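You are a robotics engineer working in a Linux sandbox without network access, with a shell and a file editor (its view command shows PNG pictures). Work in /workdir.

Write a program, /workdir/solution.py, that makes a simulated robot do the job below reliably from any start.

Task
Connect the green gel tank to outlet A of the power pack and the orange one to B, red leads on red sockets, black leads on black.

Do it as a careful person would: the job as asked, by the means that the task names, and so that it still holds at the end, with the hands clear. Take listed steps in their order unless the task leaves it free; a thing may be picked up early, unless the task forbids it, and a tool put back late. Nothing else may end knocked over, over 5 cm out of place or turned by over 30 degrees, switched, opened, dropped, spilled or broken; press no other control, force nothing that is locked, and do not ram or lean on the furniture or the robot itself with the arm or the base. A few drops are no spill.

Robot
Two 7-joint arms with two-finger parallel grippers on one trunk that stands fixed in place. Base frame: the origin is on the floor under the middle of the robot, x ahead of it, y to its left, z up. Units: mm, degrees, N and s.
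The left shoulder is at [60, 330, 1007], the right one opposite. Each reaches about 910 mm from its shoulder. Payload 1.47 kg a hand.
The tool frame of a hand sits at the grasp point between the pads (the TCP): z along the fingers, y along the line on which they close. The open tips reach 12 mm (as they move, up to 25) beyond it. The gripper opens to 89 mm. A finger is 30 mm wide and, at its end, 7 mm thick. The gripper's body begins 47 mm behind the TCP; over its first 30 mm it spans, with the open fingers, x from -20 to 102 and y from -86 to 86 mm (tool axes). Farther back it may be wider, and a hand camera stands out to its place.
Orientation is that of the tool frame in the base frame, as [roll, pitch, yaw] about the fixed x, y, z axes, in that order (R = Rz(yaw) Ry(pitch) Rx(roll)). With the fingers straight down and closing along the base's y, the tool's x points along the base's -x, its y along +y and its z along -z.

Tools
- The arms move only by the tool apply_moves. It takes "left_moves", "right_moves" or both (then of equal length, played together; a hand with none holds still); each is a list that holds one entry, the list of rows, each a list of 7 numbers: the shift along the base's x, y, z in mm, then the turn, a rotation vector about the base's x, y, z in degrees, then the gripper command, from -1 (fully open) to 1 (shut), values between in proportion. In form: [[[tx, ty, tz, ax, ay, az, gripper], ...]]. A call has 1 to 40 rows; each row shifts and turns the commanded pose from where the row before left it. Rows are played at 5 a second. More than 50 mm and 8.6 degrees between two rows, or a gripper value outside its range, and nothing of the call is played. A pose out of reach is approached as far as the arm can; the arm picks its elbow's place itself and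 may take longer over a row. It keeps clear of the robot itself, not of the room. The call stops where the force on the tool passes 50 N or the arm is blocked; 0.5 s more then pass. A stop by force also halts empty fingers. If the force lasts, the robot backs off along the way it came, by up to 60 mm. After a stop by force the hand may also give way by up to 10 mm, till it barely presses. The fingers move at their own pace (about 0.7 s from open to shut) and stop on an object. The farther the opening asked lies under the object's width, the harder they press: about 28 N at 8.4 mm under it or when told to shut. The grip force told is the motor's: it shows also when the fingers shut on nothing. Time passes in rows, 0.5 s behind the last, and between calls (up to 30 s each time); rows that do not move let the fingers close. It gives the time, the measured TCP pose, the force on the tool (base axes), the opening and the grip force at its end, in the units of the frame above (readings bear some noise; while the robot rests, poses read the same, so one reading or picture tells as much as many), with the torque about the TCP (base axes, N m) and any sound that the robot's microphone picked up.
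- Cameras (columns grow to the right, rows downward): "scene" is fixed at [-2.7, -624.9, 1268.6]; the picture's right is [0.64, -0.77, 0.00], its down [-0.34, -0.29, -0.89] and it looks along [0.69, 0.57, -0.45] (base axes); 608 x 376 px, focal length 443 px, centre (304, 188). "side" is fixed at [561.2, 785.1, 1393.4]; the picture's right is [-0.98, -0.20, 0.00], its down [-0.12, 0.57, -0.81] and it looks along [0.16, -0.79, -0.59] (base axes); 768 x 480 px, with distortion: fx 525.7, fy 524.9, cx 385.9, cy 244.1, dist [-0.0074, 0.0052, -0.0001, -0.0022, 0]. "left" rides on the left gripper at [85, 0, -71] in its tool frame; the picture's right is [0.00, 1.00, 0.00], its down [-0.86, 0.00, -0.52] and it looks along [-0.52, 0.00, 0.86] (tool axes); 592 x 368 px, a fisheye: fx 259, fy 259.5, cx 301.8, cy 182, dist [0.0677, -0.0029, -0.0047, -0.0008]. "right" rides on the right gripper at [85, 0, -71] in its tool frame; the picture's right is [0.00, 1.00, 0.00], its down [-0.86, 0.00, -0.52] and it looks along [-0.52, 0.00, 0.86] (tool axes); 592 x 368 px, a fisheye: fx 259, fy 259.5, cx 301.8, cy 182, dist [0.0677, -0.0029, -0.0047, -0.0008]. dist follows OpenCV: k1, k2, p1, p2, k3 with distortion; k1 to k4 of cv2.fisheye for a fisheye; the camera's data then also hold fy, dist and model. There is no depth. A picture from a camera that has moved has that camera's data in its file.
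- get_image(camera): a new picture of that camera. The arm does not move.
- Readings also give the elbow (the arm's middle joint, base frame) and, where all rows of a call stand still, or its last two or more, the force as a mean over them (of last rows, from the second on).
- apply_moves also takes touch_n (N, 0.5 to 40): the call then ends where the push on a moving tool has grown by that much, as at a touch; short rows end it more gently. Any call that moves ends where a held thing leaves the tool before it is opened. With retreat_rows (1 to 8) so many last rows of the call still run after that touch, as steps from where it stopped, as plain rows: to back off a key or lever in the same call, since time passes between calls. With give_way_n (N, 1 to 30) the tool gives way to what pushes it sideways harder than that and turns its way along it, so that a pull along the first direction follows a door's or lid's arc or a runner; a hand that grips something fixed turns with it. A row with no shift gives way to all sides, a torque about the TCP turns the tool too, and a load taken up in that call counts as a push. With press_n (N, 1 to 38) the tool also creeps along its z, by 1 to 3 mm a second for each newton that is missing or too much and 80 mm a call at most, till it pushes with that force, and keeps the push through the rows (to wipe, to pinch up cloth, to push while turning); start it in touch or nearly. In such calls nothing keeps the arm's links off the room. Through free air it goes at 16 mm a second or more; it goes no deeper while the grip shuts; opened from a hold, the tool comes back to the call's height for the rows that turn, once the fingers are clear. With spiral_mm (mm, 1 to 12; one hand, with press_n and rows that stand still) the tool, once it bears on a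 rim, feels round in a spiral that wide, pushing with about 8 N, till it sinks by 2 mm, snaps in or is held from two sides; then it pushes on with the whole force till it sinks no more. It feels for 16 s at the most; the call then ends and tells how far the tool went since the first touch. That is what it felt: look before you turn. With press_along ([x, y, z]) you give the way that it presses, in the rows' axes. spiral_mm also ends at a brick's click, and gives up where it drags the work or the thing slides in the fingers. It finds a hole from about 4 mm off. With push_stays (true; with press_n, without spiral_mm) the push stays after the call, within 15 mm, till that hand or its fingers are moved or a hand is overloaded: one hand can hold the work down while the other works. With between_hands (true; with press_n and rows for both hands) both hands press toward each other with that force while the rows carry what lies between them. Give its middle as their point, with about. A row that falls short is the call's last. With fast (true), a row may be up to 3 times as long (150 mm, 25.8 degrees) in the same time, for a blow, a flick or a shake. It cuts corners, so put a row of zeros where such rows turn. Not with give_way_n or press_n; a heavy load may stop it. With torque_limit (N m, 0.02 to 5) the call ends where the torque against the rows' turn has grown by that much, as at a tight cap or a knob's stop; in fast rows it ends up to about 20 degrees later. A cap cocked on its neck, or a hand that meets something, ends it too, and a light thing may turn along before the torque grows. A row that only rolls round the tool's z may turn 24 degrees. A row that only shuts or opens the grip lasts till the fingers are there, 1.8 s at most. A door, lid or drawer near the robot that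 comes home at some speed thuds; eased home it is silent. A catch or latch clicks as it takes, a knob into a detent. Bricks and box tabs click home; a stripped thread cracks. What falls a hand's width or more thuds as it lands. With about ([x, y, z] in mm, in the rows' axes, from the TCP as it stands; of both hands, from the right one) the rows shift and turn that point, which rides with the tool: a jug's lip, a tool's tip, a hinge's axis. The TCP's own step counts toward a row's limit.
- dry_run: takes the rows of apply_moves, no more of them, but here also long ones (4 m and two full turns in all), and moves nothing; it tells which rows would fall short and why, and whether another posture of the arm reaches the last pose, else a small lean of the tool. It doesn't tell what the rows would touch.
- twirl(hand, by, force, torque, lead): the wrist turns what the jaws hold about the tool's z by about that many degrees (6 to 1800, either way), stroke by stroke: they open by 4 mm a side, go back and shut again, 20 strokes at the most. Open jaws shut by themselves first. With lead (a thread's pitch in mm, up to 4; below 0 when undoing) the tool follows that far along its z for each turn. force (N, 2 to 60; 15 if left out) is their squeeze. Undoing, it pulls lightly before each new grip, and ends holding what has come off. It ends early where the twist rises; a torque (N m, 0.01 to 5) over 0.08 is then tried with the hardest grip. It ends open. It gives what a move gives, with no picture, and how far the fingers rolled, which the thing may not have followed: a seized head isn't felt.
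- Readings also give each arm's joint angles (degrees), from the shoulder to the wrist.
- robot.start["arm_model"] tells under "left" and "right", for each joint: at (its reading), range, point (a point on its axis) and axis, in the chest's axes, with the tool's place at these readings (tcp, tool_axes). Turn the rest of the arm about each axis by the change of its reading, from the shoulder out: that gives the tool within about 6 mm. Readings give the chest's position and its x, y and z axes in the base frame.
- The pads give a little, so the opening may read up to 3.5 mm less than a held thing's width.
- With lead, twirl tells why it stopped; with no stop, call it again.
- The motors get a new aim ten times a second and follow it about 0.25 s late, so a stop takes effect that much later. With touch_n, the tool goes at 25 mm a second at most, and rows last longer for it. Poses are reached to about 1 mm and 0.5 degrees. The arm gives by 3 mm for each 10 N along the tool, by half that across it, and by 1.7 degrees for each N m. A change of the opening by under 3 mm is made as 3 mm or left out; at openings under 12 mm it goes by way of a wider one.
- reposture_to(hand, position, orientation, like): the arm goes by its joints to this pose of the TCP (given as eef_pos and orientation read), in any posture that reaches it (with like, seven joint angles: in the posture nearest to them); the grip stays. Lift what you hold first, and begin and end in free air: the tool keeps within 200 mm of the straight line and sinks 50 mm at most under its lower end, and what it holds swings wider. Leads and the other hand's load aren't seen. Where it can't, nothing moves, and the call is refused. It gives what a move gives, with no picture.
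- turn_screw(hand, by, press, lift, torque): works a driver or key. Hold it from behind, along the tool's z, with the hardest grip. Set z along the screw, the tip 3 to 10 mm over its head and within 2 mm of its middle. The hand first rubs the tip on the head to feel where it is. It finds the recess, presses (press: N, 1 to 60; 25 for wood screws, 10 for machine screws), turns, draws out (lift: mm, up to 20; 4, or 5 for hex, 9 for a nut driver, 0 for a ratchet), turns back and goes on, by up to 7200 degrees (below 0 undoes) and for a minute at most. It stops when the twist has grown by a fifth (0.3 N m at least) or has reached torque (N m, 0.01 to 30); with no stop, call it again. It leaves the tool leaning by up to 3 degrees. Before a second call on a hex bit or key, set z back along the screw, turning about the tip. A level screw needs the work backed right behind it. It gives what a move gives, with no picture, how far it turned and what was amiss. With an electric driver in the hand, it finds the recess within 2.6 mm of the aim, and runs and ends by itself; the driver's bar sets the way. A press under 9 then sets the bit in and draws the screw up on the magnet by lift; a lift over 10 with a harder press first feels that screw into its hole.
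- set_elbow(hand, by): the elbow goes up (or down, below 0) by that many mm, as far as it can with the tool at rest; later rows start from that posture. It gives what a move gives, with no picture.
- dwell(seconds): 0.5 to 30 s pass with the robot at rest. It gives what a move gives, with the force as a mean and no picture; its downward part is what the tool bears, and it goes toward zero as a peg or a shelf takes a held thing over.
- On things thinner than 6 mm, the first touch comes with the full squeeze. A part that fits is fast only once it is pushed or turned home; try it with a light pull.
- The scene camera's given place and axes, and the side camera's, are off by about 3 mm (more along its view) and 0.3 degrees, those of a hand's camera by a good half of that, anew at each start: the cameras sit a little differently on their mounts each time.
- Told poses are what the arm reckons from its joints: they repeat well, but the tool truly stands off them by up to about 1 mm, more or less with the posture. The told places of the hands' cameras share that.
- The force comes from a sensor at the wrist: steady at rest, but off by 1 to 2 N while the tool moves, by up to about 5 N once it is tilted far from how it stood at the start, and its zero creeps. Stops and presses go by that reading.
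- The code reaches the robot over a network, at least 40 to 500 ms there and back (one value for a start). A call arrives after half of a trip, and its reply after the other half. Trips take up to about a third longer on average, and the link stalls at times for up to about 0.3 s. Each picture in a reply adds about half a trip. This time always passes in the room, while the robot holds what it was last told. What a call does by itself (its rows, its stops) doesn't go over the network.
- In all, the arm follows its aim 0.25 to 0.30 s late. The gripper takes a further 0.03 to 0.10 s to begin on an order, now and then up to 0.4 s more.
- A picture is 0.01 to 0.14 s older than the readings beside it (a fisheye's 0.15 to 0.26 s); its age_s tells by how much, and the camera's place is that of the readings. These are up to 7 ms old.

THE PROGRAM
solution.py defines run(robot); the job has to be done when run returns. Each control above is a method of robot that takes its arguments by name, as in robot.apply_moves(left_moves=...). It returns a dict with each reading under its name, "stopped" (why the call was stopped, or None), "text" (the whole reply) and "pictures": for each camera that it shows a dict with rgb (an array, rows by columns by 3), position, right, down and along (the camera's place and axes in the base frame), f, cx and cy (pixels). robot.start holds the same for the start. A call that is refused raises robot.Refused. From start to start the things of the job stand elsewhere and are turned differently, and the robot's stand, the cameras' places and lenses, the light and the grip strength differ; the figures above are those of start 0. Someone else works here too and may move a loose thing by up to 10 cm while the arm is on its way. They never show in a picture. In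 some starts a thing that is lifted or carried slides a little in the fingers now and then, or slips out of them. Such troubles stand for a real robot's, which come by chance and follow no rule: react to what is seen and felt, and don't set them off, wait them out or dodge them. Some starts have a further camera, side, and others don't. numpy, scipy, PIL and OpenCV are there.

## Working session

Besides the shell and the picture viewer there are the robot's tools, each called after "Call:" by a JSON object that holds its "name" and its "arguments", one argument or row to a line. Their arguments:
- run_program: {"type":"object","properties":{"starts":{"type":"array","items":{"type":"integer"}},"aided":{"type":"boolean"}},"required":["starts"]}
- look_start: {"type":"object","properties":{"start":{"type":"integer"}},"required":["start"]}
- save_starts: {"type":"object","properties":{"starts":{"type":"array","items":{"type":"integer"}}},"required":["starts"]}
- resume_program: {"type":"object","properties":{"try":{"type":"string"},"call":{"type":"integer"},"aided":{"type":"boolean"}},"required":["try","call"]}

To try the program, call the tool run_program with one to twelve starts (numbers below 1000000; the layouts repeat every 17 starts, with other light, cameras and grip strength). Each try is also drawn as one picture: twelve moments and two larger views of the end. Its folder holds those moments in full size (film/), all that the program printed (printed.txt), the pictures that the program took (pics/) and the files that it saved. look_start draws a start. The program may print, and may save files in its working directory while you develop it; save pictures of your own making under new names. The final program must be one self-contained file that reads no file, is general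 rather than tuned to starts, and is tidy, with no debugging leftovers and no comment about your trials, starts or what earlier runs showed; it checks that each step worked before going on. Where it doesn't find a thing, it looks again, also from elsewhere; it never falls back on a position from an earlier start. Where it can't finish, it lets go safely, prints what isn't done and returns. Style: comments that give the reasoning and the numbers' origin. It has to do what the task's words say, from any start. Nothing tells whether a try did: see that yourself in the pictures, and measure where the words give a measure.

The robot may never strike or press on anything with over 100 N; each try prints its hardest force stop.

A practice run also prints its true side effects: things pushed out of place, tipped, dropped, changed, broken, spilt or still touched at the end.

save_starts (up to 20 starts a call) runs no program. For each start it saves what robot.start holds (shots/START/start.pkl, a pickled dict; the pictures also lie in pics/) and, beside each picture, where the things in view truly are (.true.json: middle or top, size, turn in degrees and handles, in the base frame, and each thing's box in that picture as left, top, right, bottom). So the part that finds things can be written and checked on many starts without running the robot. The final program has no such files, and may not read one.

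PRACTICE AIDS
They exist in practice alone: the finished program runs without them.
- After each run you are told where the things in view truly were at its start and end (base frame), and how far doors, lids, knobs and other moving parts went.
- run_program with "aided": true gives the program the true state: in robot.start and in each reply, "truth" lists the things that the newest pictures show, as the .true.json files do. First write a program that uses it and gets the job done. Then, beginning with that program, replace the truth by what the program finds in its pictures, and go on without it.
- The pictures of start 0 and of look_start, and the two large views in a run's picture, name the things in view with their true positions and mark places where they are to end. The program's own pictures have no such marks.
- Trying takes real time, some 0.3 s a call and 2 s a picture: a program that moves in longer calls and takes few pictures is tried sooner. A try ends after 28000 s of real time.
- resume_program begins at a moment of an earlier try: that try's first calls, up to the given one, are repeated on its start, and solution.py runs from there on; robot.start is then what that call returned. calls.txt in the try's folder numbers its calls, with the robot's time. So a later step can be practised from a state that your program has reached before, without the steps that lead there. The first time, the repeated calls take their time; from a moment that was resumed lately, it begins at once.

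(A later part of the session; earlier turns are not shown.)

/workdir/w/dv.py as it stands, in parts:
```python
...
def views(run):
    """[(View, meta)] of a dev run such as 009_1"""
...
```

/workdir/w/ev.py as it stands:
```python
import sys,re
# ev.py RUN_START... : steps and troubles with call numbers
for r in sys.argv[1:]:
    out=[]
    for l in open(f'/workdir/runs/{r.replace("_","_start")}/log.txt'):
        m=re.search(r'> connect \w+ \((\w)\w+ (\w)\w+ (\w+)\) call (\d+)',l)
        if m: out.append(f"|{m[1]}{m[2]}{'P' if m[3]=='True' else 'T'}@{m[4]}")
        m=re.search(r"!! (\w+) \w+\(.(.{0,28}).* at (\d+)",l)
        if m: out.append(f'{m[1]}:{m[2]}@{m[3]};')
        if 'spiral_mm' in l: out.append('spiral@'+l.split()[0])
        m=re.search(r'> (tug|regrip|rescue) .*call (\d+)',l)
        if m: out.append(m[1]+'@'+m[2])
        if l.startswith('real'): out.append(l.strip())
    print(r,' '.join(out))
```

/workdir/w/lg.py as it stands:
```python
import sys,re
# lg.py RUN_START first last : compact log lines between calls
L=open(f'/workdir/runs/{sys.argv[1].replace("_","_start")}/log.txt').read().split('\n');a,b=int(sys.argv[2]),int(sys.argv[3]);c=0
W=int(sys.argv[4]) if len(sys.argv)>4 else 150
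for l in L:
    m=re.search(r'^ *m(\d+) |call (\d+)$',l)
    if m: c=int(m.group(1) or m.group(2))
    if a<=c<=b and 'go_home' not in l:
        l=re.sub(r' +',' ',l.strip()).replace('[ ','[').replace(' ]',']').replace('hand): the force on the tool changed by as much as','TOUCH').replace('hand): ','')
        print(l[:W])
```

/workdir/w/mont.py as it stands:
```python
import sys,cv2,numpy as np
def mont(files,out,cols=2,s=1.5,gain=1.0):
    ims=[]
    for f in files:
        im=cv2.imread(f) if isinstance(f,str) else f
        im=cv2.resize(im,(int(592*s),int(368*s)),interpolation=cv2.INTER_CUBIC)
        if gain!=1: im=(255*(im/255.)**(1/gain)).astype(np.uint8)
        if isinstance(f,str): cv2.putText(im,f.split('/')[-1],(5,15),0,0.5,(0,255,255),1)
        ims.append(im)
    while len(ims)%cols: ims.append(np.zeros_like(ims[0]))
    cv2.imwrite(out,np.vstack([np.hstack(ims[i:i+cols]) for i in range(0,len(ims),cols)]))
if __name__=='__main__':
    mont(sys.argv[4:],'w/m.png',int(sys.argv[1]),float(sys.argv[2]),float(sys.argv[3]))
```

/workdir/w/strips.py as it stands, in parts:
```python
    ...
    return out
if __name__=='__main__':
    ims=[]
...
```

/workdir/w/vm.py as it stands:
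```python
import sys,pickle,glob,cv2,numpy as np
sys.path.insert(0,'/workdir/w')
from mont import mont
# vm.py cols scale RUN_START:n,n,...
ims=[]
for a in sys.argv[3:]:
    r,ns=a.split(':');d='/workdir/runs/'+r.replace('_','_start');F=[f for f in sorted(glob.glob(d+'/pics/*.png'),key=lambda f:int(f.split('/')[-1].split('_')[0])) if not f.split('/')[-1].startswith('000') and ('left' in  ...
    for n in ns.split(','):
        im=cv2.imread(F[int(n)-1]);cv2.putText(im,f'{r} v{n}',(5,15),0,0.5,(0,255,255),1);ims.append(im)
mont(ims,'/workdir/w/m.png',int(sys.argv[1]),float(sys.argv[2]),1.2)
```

View /workdir/w/m.png

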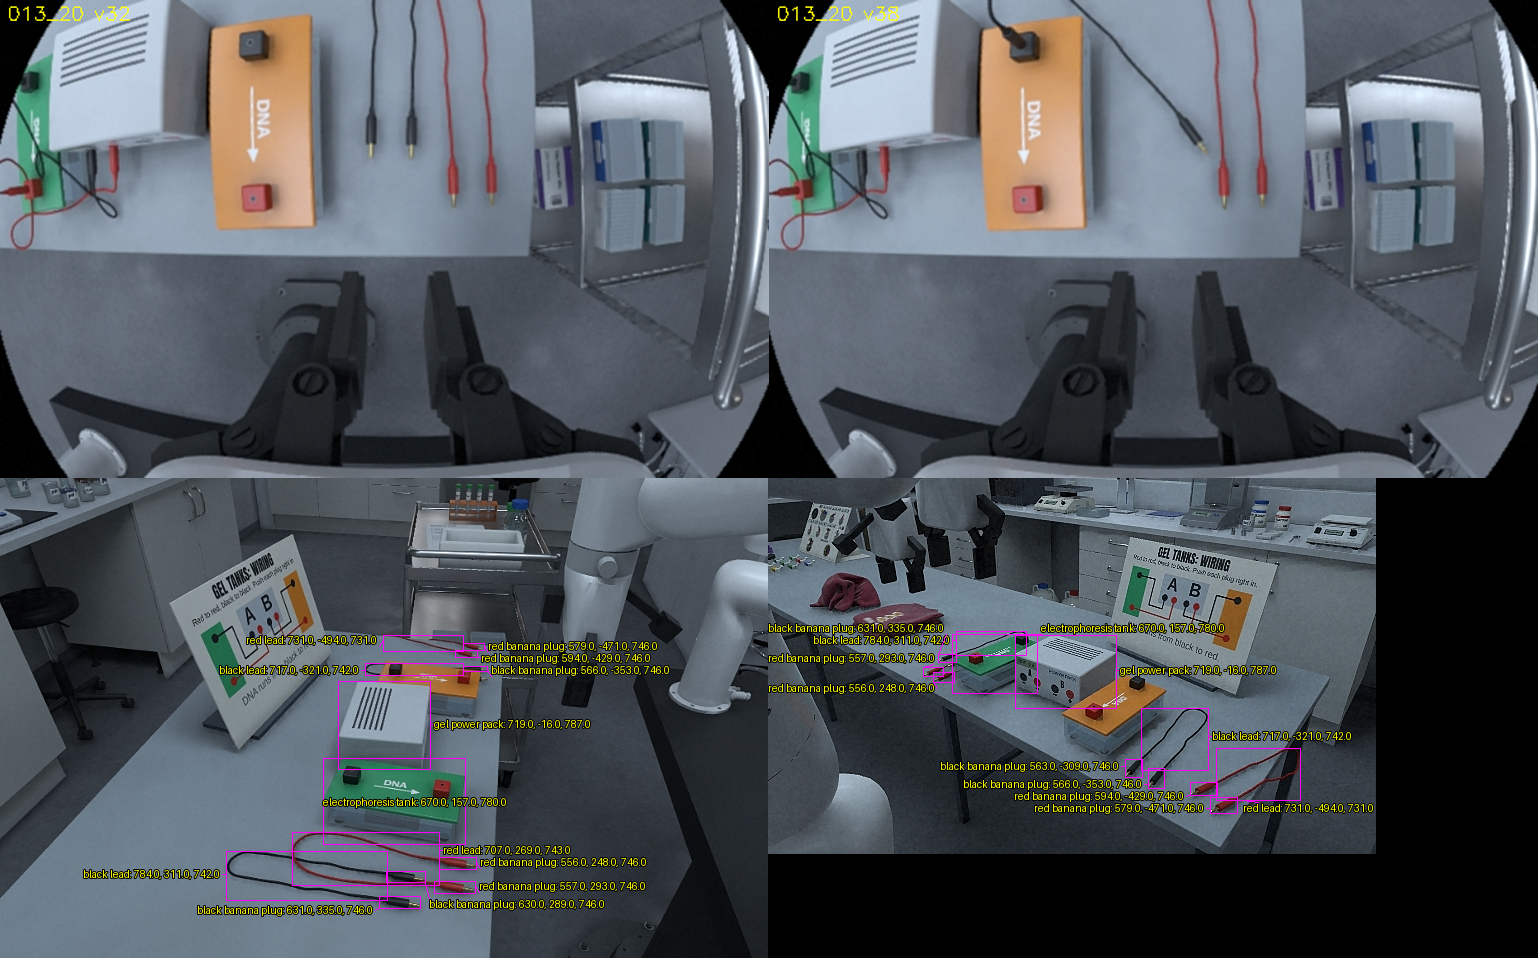

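```bash
cd /workdir && python3 w/ev.py 013_26 013_28 013_29 013_31 013_32 013_33 013_22 013_24 | cut -c1-900; python3 w/lg.py 013_25 22 52 170
```

```text
013_26 |grT@23 |grP@61 approach:the socket was not found')@97; approach:the socket was not found')@142; approach:the socket was not found')@188; |gbT@251 |gbP@289 approach:the socket was not found')@327; approach:the socket was not found')@375; grasp:the fingers shut on no plug'@396; approach:the socket was not found')@437; |obT@506 close_look:the right arm was stopped: s@508; |obP@551 close_look:the right arm was stopped: s@553; |orT@612 |orP@648 real 3613.39
013_28 |grT@21 |grP@59 |gbT@143 |gbP@180 |obT@232 |obP@269 close_look:the right arm was stopped: s@271; |orT@495 |orP@531 real 2532.06
013_29 |gbT@23 approach:the pin is not seen between @42; |gbP@89 |grT@144 spiral@m171 |grP@186 close_look:the plug is not where it was@189; carry_to_pack:a pose is out of reach')@209; close_look:the plug is not where it was@221; close_look:the plug is not where it was@227; |obT@287 close_look:the right arm was stopped: s@289; |obP@328 close_look:the right arm was stopped: s@330; approach:the socket was not found')@370; approach:the socket was not found')@417; approach:the socket was not found')@464; approach:the socket was not found')@511; approach:the socket was not found')@558; |orT@567 |orP@602 carry_to_pack:the lead stays caught')@638; approach:the socket was not found')@683; approach:the socket was not found')@731; approach:the socket was not found')@778; pick_up:the plug sits badly in the f@798; grasp:the fingers did not come dow@817; real 4450.80
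013_31 |grT@21 approach:the socket was not found')@49; pick_up:the plug sits badly in the f@72; grasp:the fingers did not come dow@89; |grP@128 close_look:the plug is not where it was@131; |gbT@184 |gbP@221 |obT@274 close_look:the right arm was stopped: s@276; |obP@315 close_look:the right arm was stopped: s@317; |orT@369 |orP@404 real 1901.32
013_32 |grT@21 |grP@58 |gbT@115 |gbP@151 |obT@206 close_look:the right arm was stopped: s@208; close_look:the right arm was stopped: s@213; approach:the socket was not found')@242; |obP@296 close_look:the right arm was stopped: s@298; close_look:the right arm was stopped: s@303; close_look:the right arm was stopped: s@308; close_look:the right arm was stopped: s@313; close_look:the right arm was stopped: s@318; close_look:the right arm was stopped: s@323; |orT@326 |orP@361 real 1729.57
013_33 |grT@21 spiral@m45 |grP@58 |gbT@137 |gbP@176 |obT@232 close_look:the right arm was stopped: s@234; close_look:the right arm was stopped: s@239; approach:the socket was not found')@273; pick_up:the plug sits badly in the f@296; grasp:the fingers did not come dow@313; close_look:the right arm was stopped: s@318; |orT@321 |orP@357 real 1538.79
013_22 |grT@22 spiral@m50 |grP@64 |gbT@119 |gbP@157 |obT@212 |obP@247 |orT@390 |orP@427 real 1992.18
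013_24 |grT@22 |grP@57 |gbT@111 |gbP@149 |obT@203 close_look:the right arm was stopped: s@205; |obP@248 close_look:the right arm was stopped: s@250; |orT@303 |orP@340 real 1657.36
> connect left (green red False) call 22
> pick_up left red call 22
> spot_plug left red call 22
v9 left (r [565 272 746] -102 90) (r [575 316 746] -102 90) (b [606 367 746] -114 90) (b [624 408 746] -114 90)
= find_tank v9 green [643.5 172.9 802.1] (230 180) -> (0.62 ([643.4 173.5 802.1] -175.41))
= find_pack v9 [724. -16.6 834.1] (190 200) -> (0.54 ([723.8 -17.1 834.1] -0.00))
= barest_lane left v9 red -> 140
= find_plugs v9 [669.6 302.9 746.1] (260 330) -> (([568.1 273.2 746.1] -12.36 red 1.06 0.00 0) ([577.2 317.1 746.1] -12.75 red 1.06 0.00 0) ([626.6 408.9 746.1] -25.16 bl
< spot_plug ([568.1 273.2 746.1] -12.36 red 1.06 0.00 0)
> close_look left ([568.1 273.2 746.1] -12.36 red 1.06 0.00 0) call 23
m24 l t64 6 [543.6 279.1 860.7] F [0. 0. 0.2] w 21.7 J [35 12 -30 122 8 47 -13]
v10 left (r [565 272 746] -102 90) (r [575 316 746] -102 90) (b [606 367 746] -114 90) (b [624 408 746] -114 90)
= find_plugs v10 [568.1 273.2 746.1] (130 130) -> (([564.7 272.8 746.1] -12.84 red 1.01 0.00 0) ([574.3 316.3 746.1] -13.79 red 0.91 0.00 0) ([604.9 367.3 746.1] -26.61 b
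m26 l t67 5 [569.8 405.5 841.1] F [-0.1 0.2 0.2] w 21.7 J [22 21 -33 116 15 48 -32]
v11 left (r [565 272 746] -102 90) (r [575 316 746] -102 90) (b [606 367 746] -114 90) (b [624 408 746] -114 90)
= fit_plug (v10 v11) ([564.7 272.8 746.1] -12.84 red 1.01 0.00 0) -> ([563.8 272.9 743.1] -12.87 red 1.01 0.00 -3.61)
< close_look ([564.8 272.7 746.1] -12.87 red 1.01 0.00 0)
> grasp left ([564.8 272.7 746.1] -12.87 red 1.01 0.00 0) call 27
m28 l t71 5 [572.4 276.8 841.3] F [-0.1 0.2 0.1] w 21.7 J [30 20 -27 115 17 49 -20]
m29 l t74 13 [570.9 275. 779.5] F [-0.1 0. 0.1] w 21.7 J [29 27 -25 117 23 41 -25]
m30 l t76 10 [570.6 272.9 766.6] F [-0.2 -0.1 0.3] w 21.7 J [28 29 -24 117 25 39 -26] TOUCH
m31 l t78 1 [570.6 272.9 766.5] F [0. 0.2 -0.1] w 12.2 J [28 29 -24 117 25 39 -26]
m32 l t80 7 [586. 273.2 811.9] F [-0.3 0.1 -0.1] w 12.2 J [29 26 -26 113 21 46 -22]
v12 left (r [580 273 791] -102 90) (r [575 316 746] -102 90) (b [606 367 746] -114 90) (b [624 408 746] -114 90)
held truth centre in tool [-5.5 1. 20.8] tilt 90
= find_tip v12 [-35.5 0. 21.1] 9 -> (0.16 [-34.5 0.1 21.] 10.50)
< grasp True
> carry_to_tank left (green red False) call 33
m34 l t86 28 [555.4 184.3 925.6] F [-0.9 -0.8 -0.6] w 12.2 J [3 15 -10 142 117 81 -158]
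> approach left (green red False) call 34
m35 l t88 2 [555.4 184.6 924.9] F [-1.1 -0.3 -0.7] w 12.2 J [3 15 -10 142 117 81 -157]
m36 l t90 5 [556.2 185.1 880.2] F [-0.8 -0.8 -0.6] w 12.2 J [5 23 -13 140 119 86 -163]
v13 left (r [568 168 875] -139 1) (r [524 322 746] -94 90) (b [604 388 746] -103 90) (b [624 408 746] -114 90)
held truth centre in tool [-6.9 0.9 20.] tilt 1
= find_tip v13 [-34.5 0.1 21.] 8 -> (0.37 [-34. 0.4 21.] 11.00)
= find_hole v13 [567.7 167.5 821.1] [-0. -0. -1.] -> (0.03 [560.1 157.3 821.1] black)
m38 l t92 3 [556. 184.6 910.1] F [-0.8 -0.7 -1.] w 12.2 J [6 18 -13 141 118 84 -159]
m39 l t94 6 [510.3 250.8 940.2] F [-0.8 -0.5 -1.] w 12.2 J [-1 8 -20 148 104 86 -156]
v14 left (r [522 234 935] -139 1) (r [525 324 746] -93 90) (b [604 388 746] -103 90) (b [624 408 746] -114 90)
held truth centre in tool [-6.2 0.6 20.1] tilt 1
= find_tank v14 green [643.4 173.5 802.1] (230 180) -> (0.25 ([617.2 197.3 802.1] 25.93))
m41 l t96 6 [555.9 183.9 940.4] F [-0.6 -0.8 -1.] w 12.2 J [6 12 -13 142 117 80 -156]
m42 l t99 7 [555.9 185. 879.9] F [-1.1 -0.4 -0.5] w 12.2 J [5 24 -12 140 119 86 -163]
v15 left (r [567 168 874] -139 0) (r [525 324 746] -93 90) (b [604 388 746] -103 90) (b [624 408 746] -114 90)
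held truth centre in tool [-7.1 1.4 19.9] tilt 0
= find_tip v15 [-34. 0.4 21.] 8 -> (0.36 [-34.1 0.4 21.] 10.75)
= find_hole v15 [567.7 167.5 821.1] [-0. -0. -1.] -> (0.01 [554.2 174.1 821.1] red)
m44 l t101 4 [555.7 185.2 910.2] F [-1.1 -0.7 -1.] w 12.2 J [5 18 -13 141 117 83 -159]
m45 l t103 8 [486.8 283.5 964.9] F [-0.6 -0.7 -0.9] w 12.2 J [-5 2 -23 150 96 88 -152]
v16 left (r [499 267 960] -139 1) (r [524 324 746] -94 90) (b [604 388 746] -103 90) (b [624 408 746] -114 90)
held truth centre in tool [-6.3 0.5 20.] tilt 1
= find_tank v16 green [643.4 173.5 802.1] (230 180) -> (0.22 ([618.3 197.1 802.1] -154.36))
m47 l t106 8 [556. 184.3 964.8] F [-1.3 -0.5 -0.7] w 12.2 J [6 8 -12 143 116 78 -153]
m48 l t110 9 [556.5 185.8 880.1] F [-1. -0.7 -0.5] w 12.2 J [4 24 -12 140 118 86 -162]
v17 left (r [568 169 875] -139 1) (r [524 320 746] -94 90) (b [604 388 746] -103 90) (b [624 408 746] -114 90)
held truth centre in tool [-6.7 0.7 19.5] tilt 1
= find_tip v17 [-34.1 0.4 21.] 8 -> (0.37 [-34.1 0.2 21.1] 11.50)
= find_hole v17 [567.7 167.5 821.1] [-0. -0. -1.] -> (0.02 [558.6 157.8 821.1] black)
m50 l t112 4 [556.2 185.6 910.5] F [-0.7 -0.7 -0.7] w 12.2 J [4 18 -12 141 117 83 -159]
!! approach Trouble('the socket was not found') at 50
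> recover left call 50
> put_down left call 50
m51 l t113 1 [556.1 185.4 910.8] F [-0.8 -0.7 -0.8] w 12.2 J [4 17 -12 142 118 82 -159]
m52 l t120 16 [644.3 313.7 910.7] F [-0.4 0.2 -0.3] w 12.2 J [1 31 -22 99 70 80 -62]
```

```bash
cd /workdir && python3 w/vm.py 3 0.85 013_25:9,10,12,13,14,15
```

```text
(no output)
```

View /workdir/w/m.png

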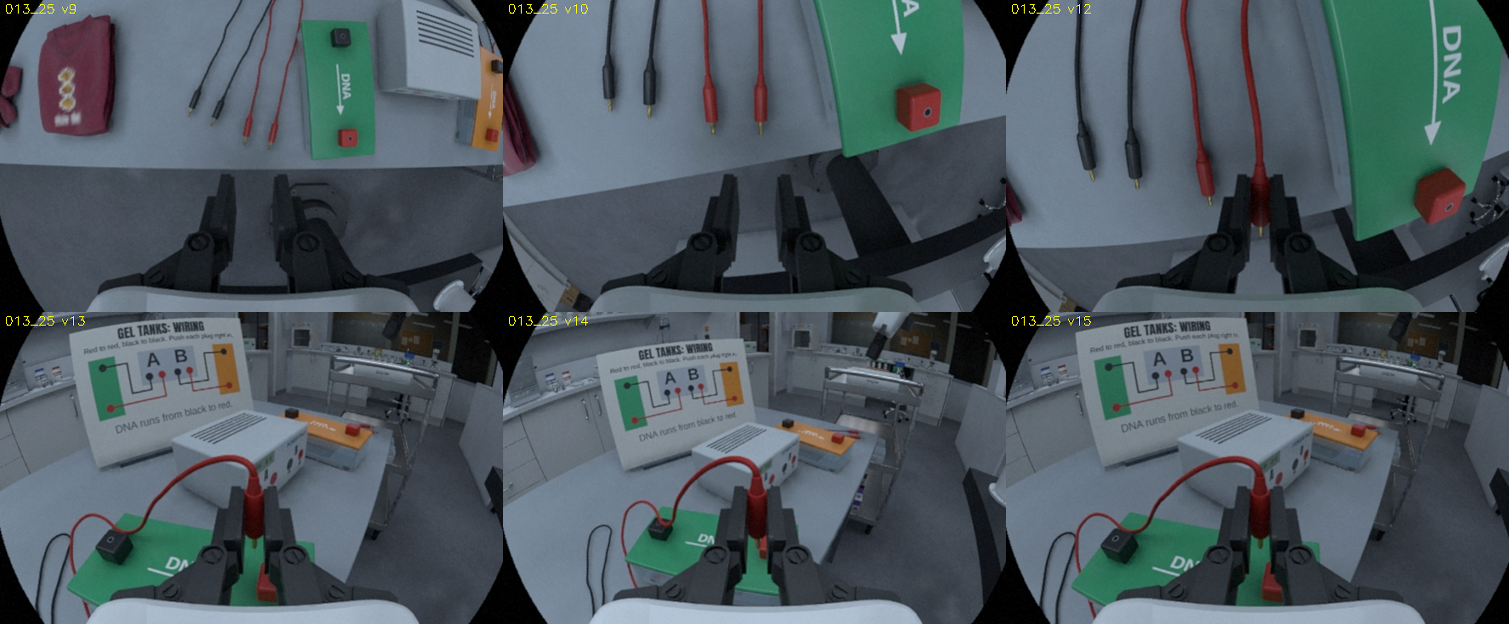

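```bash
cd /workdir && python3 w/lg.py 013_26 70 98 150 | grep -v "^held\|find_tank"; python3 w/lg.py 013_29 345 371 150 | grep "^v\|find_hole\|TOUCH\|find_tip"
```

```text
m70 l t151 1 [600.6 312.8 765.4] F [-0.3 -0.3 0.2] w 10.8 J [-19 32 22 111 -18 40 -21]
m71 l t153 7 [613.1 304.1 810.5] F [0.2 0. -0.7] w 10.8 J [-19 29 24 107 -16 46 -21]
v17 left (r [591 152 834] -143 0) (r [608 308 791] -125 90) (b [571 350 746] -96 90) (b [575 395 746] -96 90)
= find_tip v17 [-35.5 0. 18.2] 9 -> (0.16 [-33.2 -0.1 18.2] 9.25)
< grasp True
> carry_to_pack left (green red True) call 72
m73 l t158 14 [764.8 290.6 931.8] F [-0.7 -1. -0.5] w 11.2 J [4 28 -3 107 -18 0 20]
m74 l t159 3 [785.3 290.3 941.6] F [-0.2 -1.1 -0.3] w 11.2 J [2 30 0 102 -17 3 18]
m75 l t167 18 [785.1 289.4 1112.6] F [0. -1. -0.6] w 11.2 J [-2 20 6 88 -10 28 10]
m76 l t176 22 [576.1 237.4 1081.1] F [0. -1.5 -0.5] w 11.2 J [1 -18 9 136 -16 18 24]
= haul left ([785.3 290.5 941.7] None) ([785.3 290.5 1111.7] None) ([575.3 235.5 1081.7] None) -> True
m77 l t178 7 [576.3 237.5 1081.9] F [-0.1 0.1 -0.8] w 11.2 J [6 9 5 87 -1 84 11]
m78 l t183 18 [574.5 235.6 1062.5] F [-0.2 0. -0.6] w 11.2 J [-2 9 14 90 -2 81 -125]
m79 l t194 27 [566.9 2.9 932.2] F [0. 0.1 -0.3] w 11.2 J [14 30 25 85 -13 68 -142]
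= haul left ([575.3 235.5 1061.7] (-137.08 0 0)) ([565.8 3.8 931.7] (-182.78 0 0)) -> True
> approach left (green red True) call 79
v18 right (r [572 3 912] 88 91) (b [649 -305 746] -80 90) (b [656 -349 746] -80 90) (r [556 -362 746] -86 90) (r [560 -407 746] -86 90)
= find_pack v18 [727.6 -30.2 835.7] (190 200) -> (0.47 ([725.1 -36.6 835.7] -2.52))
m81 l t196 2 [572.4 -3.1 932.4] F [-0.2 0.1 -0.6] w 11.2 J [15 31 24 83 -13 69 -142]
m82 l t202 14 [573.9 -3.5 801.8] F [-0.3 0.2 -0.6] w 10.8 J [16 40 22 91 -18 52 -138]
m83 l t203 5 [593.6 -4.2 802.1] F [-0.4 0.1 -0.4] w 10.8 J [16 44 22 85 -18 55 -140]
v19 left (r [591 152 834] -143 0) (r [599 -4 783] 88 91) (b [571 350 746] -96 90) (b [575 395 746] -96 90) (b [649 -305 746] -80 90) (b [656 -349 746]
= find_tip v19 [-33.2 -0.1 18.2] 8 -> (0.17 [-35.5 0.2 18.2] 11.00)
= find_hole v19 [651.3 -7.3 783.7] [1. -0. 0.] -> (0.08 [651.5 -2.5 782.4] red)
m85 l t206 9 [593.6 -4.4 911.8] F [0. 0.2 -0.5] w 10.8 J [15 37 24 78 -16 69 -142]
v20 right (r [599 -5 892] 88 91) (b [649 -305 746] -80 90) (b [656 -349 746] -80 90) (r [556 -362 746] -86 90) (r [560 -407 746] -86 90)
= find_pack v20 [725.1 -36.6 835.7] (190 200) -> (0.46 ([725.1 -36.6 835.7] -2.54))
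m87 l t208 3 [570.7 -3.3 911.7] F [-0.3 -0.1 -0.5] w 10.8 J [14 32 25 86 -14 65 -141]
m88 l t213 11 [570.6 -5. 801.8] F [0.4 -0.3 -0.6] w 10.8 J [15 40 23 91 -19 53 -138]
m89 l t215 5 [591.4 -5. 801.4] F [-0.1 0.3 -0.2] w 10.8 J [15 44 23 85 -19 55 -140]
v21 left (r [591 152 834] -143 0) (r [597 -5 782] 88 91) (b [571 350 746] -96 90) (b [575 395 746] -96 90) (b [649 -305 746] -80 90) (b [656 -349 746]
= find_tip v21 [-35.5 0.2 18.2] 8 -> (0.17 [-35.2 0.5 18.2] 10.50)
= find_hole v21 [651.3 -7.3 783.7] [1. -0. 0.] -> (0.02 [651.5 -2.8 769.2] black)
m91 l t218 9 [590.8 -5. 912.1] F [0.1 -0.1 -0.5] w 10.8 J [14 36 25 79 -16 68 -141]
v22 right (r [597 -5 893] 89 92) (b [649 -305 746] -80 90) (b [656 -349 746] -80 90) (r [556 -362 746] -86 90) (r [560 -407 746] -86 90)
= find_pack v22 [725.1 -36.6 835.7] (190 200) -> (0.47 ([725.1 -36.6 835.7] -2.53))
m93 l t220 2 [571.3 -4. 911.9] F [0.3 0.2 -0.5] w 10.8 J [13 33 26 85 -15 66 -141]
m94 l t225 12 [571.3 -4.2 801.5] F [-0.6 0.2 -0.2] w 10.8 J [14 40 24 92 -19 52 -138]
m95 l t226 5 [591.5 -4.6 801.8] F [-0.2 0. -0.5] w 10.8 J [14 44 24 85 -19 55 -140]
v23 left (r [591 152 834] -143 0) (r [597 -5 783] 88 91) (b [571 350 746] -96 90) (b [575 395 746] -96 90) (b [649 -305 746] -80 90) (b [656 -349 746]
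= find_tip v23 [-35.2 0.5 18.2] 8 -> (0.19 [-35.2 0.4 18.2] 10.75)
= find_hole v23 [651.3 -7.3 783.7] [1. -0. 0.] -> (0.03 [651.5 -2.3 769.] black)
m97 l t229 9 [591.6 -4.4 911.4] F [-0.2 -0.1 -0.6] w 10.8 J [14 36 26 79 -16 69 -141]
!! approach Trouble('the socket was not found') at 97
> recover left call 97
> put_down left call 97
m98 l t230 1 [591.6 -4.5 911.3] F [-0.2 -0.2 -0.6] w 10.8 J [14 36 26 79 -16 69 -141]
v63 left (r [634 -2 780] -84 90) (r [590 165 834] 102 0) (b [629 40 780] 97 90) (b [740 165 834] -158 0) (b [569 -58 911] -84 90)
v64 right (r [634 -2 780] -84 90) (r [590 165 834] 102 0) (b [629 40 780] 97 90) (b [740 165 834] -158 0) (b [761 -209 834] -35 0) (b [591 -50 782] -8
= find_tip v64 [-37.3 -0.7 19.5] 8 -> (0.15 [-37.8 -0.8 19.5] 9.75)
= find_hole v64 [645.5 -45.7 782.2] [1. 0.1 0.] -> (0.02 [646.5 -55.7 774.7] black)
v65 left (r [634 -2 780] -84 90) (r [590 165 834] 102 0) (b [629 40 780] 97 90) (b [740 165 834] -158 0) (b [591 -50 891] -84 90)
v66 right (r [634 -2 780] -84 90) (r [590 165 834] 102 0) (b [629 40 780] 97 90) (b [740 165 834] -158 0) (b [761 -209 834] -35 0) (b [591 -50 783] -8
= find_tip v66 [-37.8 -0.8 19.5] 8 -> (0.15 [-37.4 -0.5 19.5] 9.00)
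= find_hole v66 [645.6 -45.5 782.2] [1. 0.1 0.] -> (0.03 [646.6 -56.3 778.2] black)
v67 left (r [634 -2 780] -84 90) (r [590 165 834] 102 0) (b [629 40 780] 97 90) (b [740 165 834] -158 0) (b [591 -50 890] -84 91)
v68 right (r [634 -2 780] -84 90) (r [590 165 834] 102 0) (b [629 40 780] 97 90) (b [740 165 834] -158 0) (b [761 -209 834] -35 0) (b [591 -50 783] -8
= find_tip v68 [-37.4 -0.5 19.5] 8 -> (0.14 [-37.8 -0.8 19.5] 9.75)
= find_hole v68 [645.5 -45.3 782.2] [1. 0.1 0.] -> (0.02 [646.6 -56.4 775.1] black)
```

```bash
cd /workdir && cat > w/holes.py <<'E'
import sys,re; sys.path.insert(0,'/workdir/w')
from dv import *
def holes(runs):
    out=[]
    for r in runs:
        get,M=views(r)
        for l in open(f'/workdir/runs/{r.replace("_","_start")}/log.txt'):
            m=re.search(r'= find_hole v(\d+) \[(.*?)\] \[(.*?)\] -> \((\S+) \[(.*?)\] (\w+)',l)
            if m: out.append((r,int(m[1]),get,np.array(m[2].split(),float),np.array(m[3].split(),float),float(m[4]),np.array(m[5].split(),float),m[6]))
    return out
if __name__=='__main__':
    import glob
    runs=sorted(d.split('/')[-1].replace('_start','_') for d in glob.glob(f'/workdir/runs/{sys.argv[1]}_*'))
    H=holes(runs); ims=[]
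    for r in runs: print(r,' '.join('%s%d:%.2f'%('P' if h[4][0]>.5 else 'T',h[1],h[5]) for h in H if h[0]==r))
    for r,n,get,g,inw,sc,at,col in H:
        if inw[0]>.5 and sc<float(sys.argv[2]):
            v,m=get(n); im=np.clip(v.rgb[180:330,225:375,::-1]*1.5,0,255).astype(np.uint8); im=cv2.resize(im,None,fx=1.4,fy=1.4,interpolation=cv2.INTER_CUBIC)
            cv2.putText(im,f'{r[4:]} v{n} {sc}',(3,14),0,.5,(0,255,255),1); ims.append(im)
    ims=ims[::int(sys.argv[3])][:28]
    while len(ims)%7: ims.append(ims[0]*0)
    cv2.imwrite('/workdir/w/m.png',np.vstack([np.hstack(ims[i:i+7]) for i in range(0,len(ims),7)]))
E
python3 w/holes.py 013 0.14 2
```

```text
013_20 T13:0.37 P19:0.27 T24:0.54 P30:0.27 T37:0.27 P44:0.29 T49:0.22 P55:0.32
013_21 T13:0.38 P19:0.39 T24:0.54 P30:0.47 T37:0.29 P48:0.39 P49:0.42 T54:0.20 P60:0.45 P61:0.53
013_22 T13:0.33 P19:0.14 T24:0.40 P30:0.31 T36:0.25 P42:0.24 P43:0.25 P44:0.26 P50:0.19 P51:0.23 T56:0.18 P62:0.10 P64:0.26 P65:0.25
013_23 T13:0.49 P19:0.56 T24:0.64 T25:0.67 P31:0.71 T38:0.27 P45:0.12 P46:0.38 T51:0.23 P57:0.41 P58:0.38
013_24 T13:0.40 P19:0.36 T24:0.56 P30:0.54 T37:0.33 P44:0.43 T49:0.25 P55:0.25
013_25 T13:0.03 T15:0.01 T17:0.02 T22:0.44 T23:0.44 P29:0.42 T34:0.51 T35:0.55 P41:0.15 T48:0.00 T50:0.01 T52:0.02 T65:0.24
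013_26 T13:0.52 P19:0.08 P21:0.02 P23:0.03 P29:0.03 P31:0.01 P33:0.01 P39:0.00 P41:0.01 P43:0.04 P49:0.22 T54:0.67 P60:0.01 P62:0.01 P64:0.03 P70:0.02 P72:0.01 P74:0.02 P83:0.06 P85:0.03 P87:0.01 P93:0.20 P94:0.36 T101:0.32 P109:0.27 T114:0.25 P120:0.30
013_28 T13:0.29 P19:0.34 P20:0.33 T25:0.42 P31:0.33 T37:0.34 P44:0.52 P45:0.45 P51:0.44 P52:0.40 P58:0.45 T63:0.25 P69:0.32
013_29 T18:0.58 T19:0.49 P25:0.27 P26:0.48 T31:0.51 T32:0.46 P49:0.18 P50:0.38 T57:0.26 P64:0.02 P66:0.03 P68:0.02 P74:0.03 P76:0.01 P78:0.02 P84:0.00 P86:0.01 P88:0.01 P94:0.02 P96:0.00 P98:0.00 P104:0.01 P106:0.02 P108:0.02 T113:0.21 P123:0.01 P125:0.03 P127:0.03 P133:0.07 P135:0.01 P137:0.02 P143:0.01 P145:0.01 P147:0.01
013_31 T13:0.00 T15:0.02 T17:0.03 T29:0.56 P37:0.33 T42:0.69 P48:0.38 T55:0.23 P62:0.22 T67:0.19 P73:0.23
013_32 T13:0.36 P19:0.27 T24:0.50 P30:0.28 T40:0.03 T47:0.30 T48:0.31 T59:0.23 P65:0.35
013_33 T13:0.48 P19:0.30 P20:0.34 T25:0.60 P31:0.30 T39:-0.00 T41:0.01 T43:0.01 T56:0.26 P62:0.31
```

View /workdir/w/m.png

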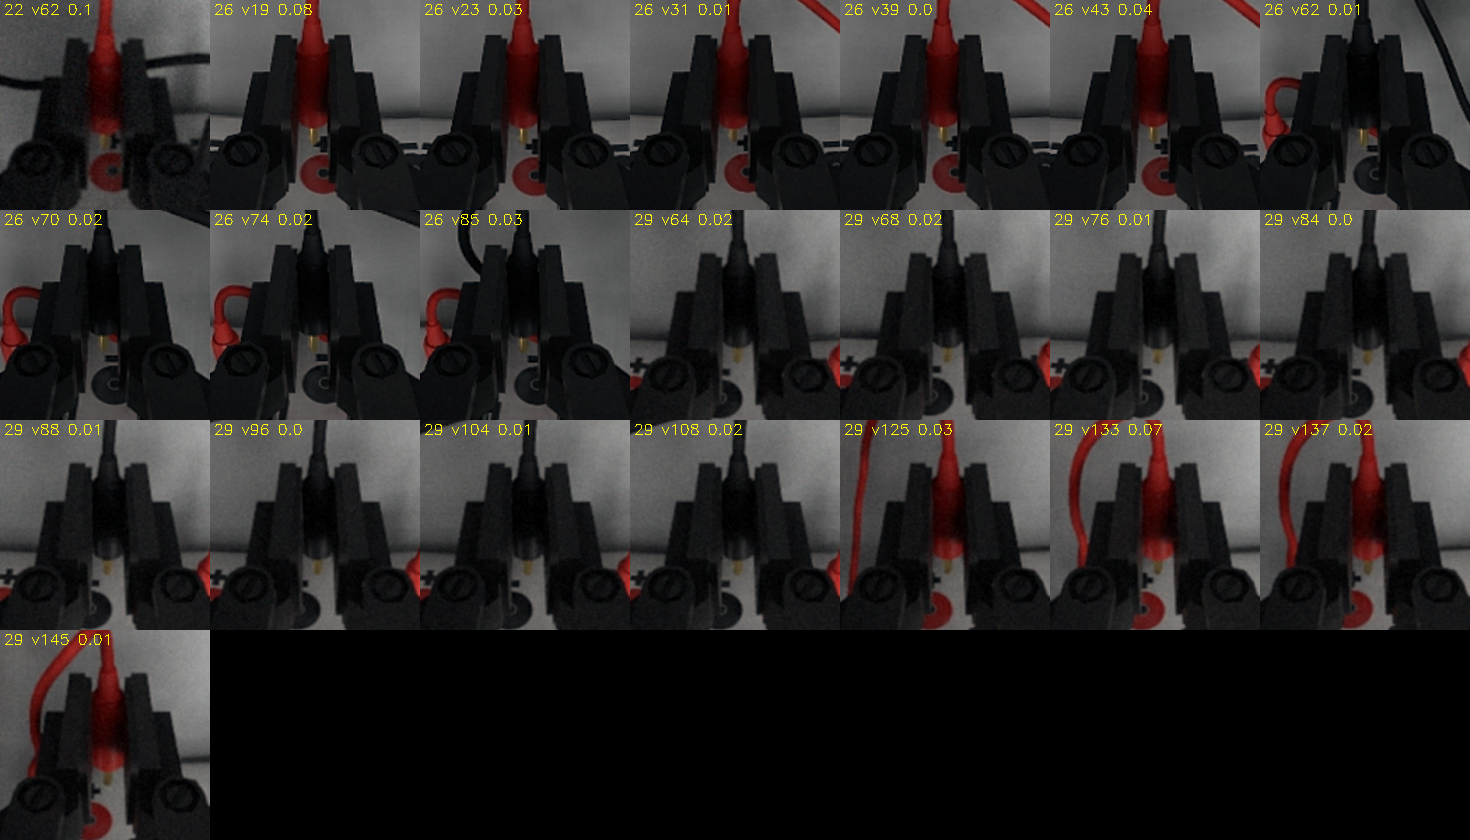

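```bash
cd /workdir && cat w/push.py | head -20; python3 w/push.py 013_22 013_28 | cut -c1-420; python3 w/lg.py 013_28 285 335 140 | grep -v "find_tank\|find_pack"
```

```text
import re,sys,numpy as np
def vec(s): return np.array([float(x) for x in s.split()])
for r in sys.argv[1:]:
    L=open('/workdir/runs/'+r.replace('_','_start')+'/log.txt').read().split('\n')
    for i,l in enumerate(L):
        if '> push_home' in l:
            a=re.findall(r'\[([^\]]*)\]',l);inw=vec(a[1]);rest=vec(a[2])[:3];seq=[]
            for m in L[i+1:]:
                if '< push' in m or '!!' in m: break
                b=re.findall(r'\[([^\]]*)\]',m)
                if ' m' in m: seq.append((vec(b[0])@inw,(rest-vec(b[1]))@inw,'snap' in m))
            k=[j for j,s in enumerate(seq) if s[2]]
            if not k: print(r,'FAIL');continue
            d0=seq[k[0]][0]-16
            print(r[4:],'T' if abs(inw[2])>.5 else 'P',' '.join('%.0f:%.0f'%(s[0]-d0,s[1]) for s in seq[:k[0]+1]))
22 T 11:7 11:8 12:12 12:14 13:15 16:14
22 P 5:7 6:6 9:6 10:14 10:10 10:16 10:18 12:23 16:19
22 T 5:5 6:7 9:5 10:9 11:11 11:14 12:16 12:19 16:17
22 P 6:7 6:8 9:5 11:12 12:17 12:14 12:19 16:16
22 T 8:3 9:4 10:6 11:8 11:8 13:9 16:11
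013_22 FAIL
013_22 FAIL
22 P 8:4 10:6 10:6 11:10 13:15 13:14 16:14
22 T 6:7 7:5 10:7 10:12 10:9 11:16 12:19 12:20 16:16
22 P 8:3 10:5 11:5 12:10 13:11 16:11
28 T 5:6 6:8 9:5 11:13 12:16 12:16 12:18 16:16
013_28 FAIL
28 P 4:8 4:7 6:9 6:18 6:14 6:18 7:25 7:29 8:29 8:31 16:20
28 T 5:5 8:6 10:7 10:10 11:11 12:15 12:17 12:20 16:17
28 P 8:4 9:4 10:5 11:8 11:10 14:12 16:12
28 T 5:5 8:6 10:8 10:10 10:11 11:15 12:17 12:20 16:18
013_28 FAIL
013_28 FAIL
013_28 FAIL
013_28 FAIL
28 P 6:6 7:4 10:7 10:10 11:14 11:13 12:20 16:17
28 T 5:7 6:7 8:6 11:14 11:16 12:19 12:22 16:18
28 P 8:4 9:4 11:6 11:7 12:10 14:12 16:12
> carry_to_pack right (orange black True) call 285
m286 r t662 15 [754.5 -339.1 930.9] F [-0.3 0.8 -1.1] w 11.2 J [2 26 -1 110 18 -2 -17]
m287 r t664 3 [774.9 -337.9 940.1] F [-0.3 0.7 -1.2] w 11.2 J [5 28 -5 105 18 2 -15]
m288 r t671 18 [775.4 -338.3 1111.4] F [-0.2 0.8 -1.1] w 11.2 J [10 18 -13 91 9 27 -6]
m289 r t681 22 [563.7 -283.9 1079.6] F [-0.3 0.5 -0.9] w 11.2 J [14 -22 -8 140 -22 18 23]
= haul right ([775. -338.6 940.3] None) ([775. -338.6 1110.3] None) ([565. -283.6 1080.3] None) -> True
m290 r t683 7 [564.2 -283.2 1079.7] F [0.3 -0.3 -0.5] w 10.8 J [20 6 -15 92 1 82 4]
m291 r t687 17 [564.5 -283.5 1061.1] F [0.2 -0.2 -0.3] w 11.2 J [13 6 -8 95 0 80 -128]
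m292 r t699 28 [549.9 -42.3 929.9] F [0.3 -0.3 -0.3] w 11.2 J [28 21 3 96 -1 63 -146]
= haul right ([565. -283.6 1060.3] (132.49 0 0)) ([551.2 -41.4 930.3] (176.66 0 0)) -> True
> approach right (orange black True) call 292
v43 left (r [607 165 834] -127 0) (r [632 8 780] 87 90) (b [634 50 780] 87 90) (b [757 153 834] -145 0) (b [556 -43 911] 83 91)
m294 r t701 2 [563.5 -42. 929.8] F [0.2 -0.2 -0.3] w 11.2 J [28 23 3 93 -1 64 -146]
m295 r t707 13 [563.8 -41.1 802.2] F [0.2 0. -0.2] w 11.2 J [28 33 2 100 -1 47 -146]
m296 r t708 5 [584. -41.5 801.4] F [0.1 -0.4 -0.2] w 10.8 J [27 35 2 96 -1 48 -147]
v44 right (r [607 165 834] -127 0) (r [632 8 780] 87 90) (b [634 50 780] 87 90) (b [757 153 834] -145 0) (b [729 -215 834] -34 0) (b [590 -4
held truth centre in tool [-5.9 -0.2 18.5] tilt 95
= find_tip v44 [-35.3 0.1 19.6] 8 -> (0.18 [-42. -0.1 19.6] 13.00)
= find_hole v44 [644.1 -45.8 782.3] [1. -0.1 0.] -> (0.52 [644.1 -45.1 779.2] black)
< approach (v44 [644.1 -45.1 779.2])
> enter right v44 [644.1 -45.1 779.2] [1. -0.1 0.] call 297
m298 r t710 3 [592.8 -36.2 799.2] F [0.3 -0.2 -0.1] w 10.8 J [27 38 2 92 -1 50 -147]
m299 r t714 15 [607.3 -36.8 799.6] F [-0.3 -0.3 -0.1] w 10.8 J [27 40 2 88 -2 52 -147] TOUCH
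m300 r t716 6 [598.1 -42.5 795.4] F [0.2 -0.2 -0.1] w 10.8 J [26 38 2 92 -2 50 -148]
m301 r t717 2 [601.6 -43.3 795.4] F [0. -0.1 -0.2] w 10.8 J [26 39 2 92 -2 50 -148]
m302 r t718 2 [604.1 -42.4 795.8] F [0.1 -0.3 -0.2] w 10.8 J [26 39 2 90 -2 51 -148]
m303 r t721 6 [610.5 -43.2 795.4] F [-0.6 -0.1 -0.4] w 10.8 J [26 40 2 88 -2 51 -148] TOUCH
< enter ([648.9 -45.4 776.1] [0.1 -0.3 -0.2 0. 0. -0.])
> hold_pack left call 303
m304 l t724 14 [736.7 -20.6 892.] F [-0.7 1. 0.3] w 0.0 J [10 45 21 82 19 22 -51]
m305 l t728 14 [737. -20.6 861.8] F [-0.9 1.1 0.8] w 0.0 J [9 48 22 82 19 19 -52] TOUCH
m306 l t729 3 [736.7 -20.9 861.8] F [4.8 -0.6 12.1] w 0.0 J [9 48 22 82 19 19 -52]
m307 l t731 3 [736.6 -20.9 861.8] F [8. 0.8 23.6] w 0.0 J [9 48 22 82 19 19 -52]
m308 l t734 10 [736.6 -20.9 861.8] F [9.1 0.2 22.2] w 0.0 J [9 48 22 82 19 19 -52] push_stays
> push_home right [648.9 -45.4 776.1] [1. -0.1 0.] [0.1 -0.3 -0.2 0. 0. -0.] call 308
m309 r t735 3 [611.2 -43.2 795.7] F [-6.8 -1.6 1.9] w 10.8 O [9.4 0.2 22.1] [736.6 -20.9 861.8] J [26 41 2 88 -2 52 -148]
m310 r t736 3 [611.6 -43.2 795.7] F [-8.2 -0.2 1.1] w 10.8 O [9.6 0.1 21.9] [736.6 -20.9 861.8] J [26 41 2 88 -2 52 -148]
m311 r t738 3 [612.3 -43.5 795.6] F [-8. 1.2 -1.5] w 10.8 O [9.4 0.1 22.1] [736.6 -20.9 861.8] J [26 41 2 88 -2 52 -148]
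m312 r t739 3 [614.7 -43.3 796.] F [-13.3 -0.9 1.8] w 10.8 O [9.7 0. 21.9] [736.6 -20.9 861.8] J [26 41 2 87 -2 52 -148]
m313 r t741 3 [615. -43.5 796.1] F [-14.6 0.3 0.8] w 10.8 O [9.7 0. 21.8] [736.6 -20.9 861.8] J [25 41 3 87 -2 52 -148]
m314 r t742 3 [615.1 -43.5 796.2] F [-20.1 1.2 0.2] w 10.8 O [10. -0.1 21.7] [736.5 -20.9 861.8] J [25 41 2 86 -2 53 -148]
m315 r t743 3 [615.1 -43.4 796.2] F [-23.3 1.2 0.4] w 10.8 O [10.2 -0.2 21.5] [736.5 -20.9 861.8] J [25 42 2 86 -2 53 -148]
m316 r t745 4 [615.1 -43.5 796.2] F [0.1 0.3 -0.7] w 11.2 O [8.9 0.4 22.2] [736.6 -20.9 861.8] J [25 41 3 87 -2 52 -148]
m317 r t746 3 [615. -43.4 796.2] F [1. -0.1 1.6] w 10.8 O [9. 0.4 22.1] [736.6 -20.9 861.8] J [25 41 3 87 -2 52 -148]
< push_home False
> release_pack left call 317
m318 l t749 7 [737. -21.8 862.2] F [-0.4 0.7 0.2] w 0.0 J [10 48 21 82 19 20 -52]
m319 l t750 3 [737. -21.6 863.1] F [-0.7 0.7 0.5] w 0.0 J [9 48 22 83 19 18 -52]
m320 l t754 18 [544.7 296.6 1030.4] F [-0.2 0.4 0.6] w 22.0 J [-13 -14 16 127 4 46 1]
m321 r t757 10 [581.6 -42.4 795.1] F [0.4 -0.3 -0.1] w 10.8 J [26 36 3 97 -3 47 -146]
v45 right (r [607 165 834] -127 0) (r [631 8 780] 87 90) (b [634 50 780] 87 90) (b [757 153 834] -145 0) (b [729 -215 834] -34 0) (b [588 -4
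held truth centre in tool [-6.4 -0.2 18.4] tilt 95
= find_tip v45 [-42. -0.1 19.6] 8 -> (0.20 [-42.5 0. 19.6] 13.50)
= find_hole v45 [648.9 -45.4 776.1] [1. -0.1 0.] -> (0.45 [648.8 -45.8 776.2] black)
> enter right v45 [648.8 -45.8 776.2] [1. -0.1 0.] call 322
m323 r t759 4 [596.5 -36.9 795.7] F [0. -0.4 -0.2] w 10.8 J [26 39 3 91 -3 50 -146]
m324 r t762 15 [607. -36.7 795.2] F [-0.3 -0.2 -0.3] w 10.8 J [25 40 4 89 -3 51 -147] TOUCH
m325 r t764 5 [598.3 -43.1 796.5] F [0.4 -0.1 -0.3] w 10.8 J [25 38 4 92 -3 50 -147]
m326 r t765 2 [601.2 -43. 795.1] F [0.2 -0.1 -0.4] w 10.8 J [25 39 4 91 -3 50 -147]
m327 r t766 2 [603.5 -43.4 795.7] F [0.5 -0.2 -0.2] w 10.8 J [25 39 4 90 -3 50 -147]
m328 r t769 6 [610.1 -43.3 795.6] F [-0.4 -0.4 -0.6] w 10.8 J [25 40 4 88 -3 51 -147] TOUCH
m329 r t770 3 [610.8 -43.4 795.4] F [-5.8 -0.8 -0.6] w 10.8 J [25 40 4 88 -3 51 -147]
< enter ([649.1 -45.8 776.1] [0.5 -0.2 -0.2 0. 0.1 0.])
> hold_pack left call 329
m330 l t774 14 [737.3 -20.4 892.5] F [-0.2 0.6 0.] w 0.0 J [1 48 32 83 2 21 -40]
m331 l t777 14 [737. -20.4 861.8] F [-0.5 0.8 1.1] w 0.0 J [2 51 31 83 1 18 -41] TOUCH
m332 l t778 3 [736.3 -20.4 861.9] F [5. 0.1 11.5] w 0.0 J [2 51 31 83 1 18 -40]
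m333 l t780 3 [736.3 -20.4 862.] F [6.9 0.1 23.7] w 0.0 J [2 51 31 83 1 18 -40]
m334 l t783 10 [736.2 -20.4 861.9] F [6.8 0.2 23.9] w 0.0 J [2 51 31 83 1 18 -40] push_stays
> push_home right [649.1 -45.8 776.1] [1. -0.1 0.] [0.5 -0.2 -0.2 0. 0.1 0.] call 334
m335 r t784 3 [611.3 -43.5 795.6] F [-8.6 -2.1 2.2] w 10.8 O [7.6 -0.2 23.6] [736.2 -20.4 861.9] J [24 41 4 88 -3 52 -148]
```

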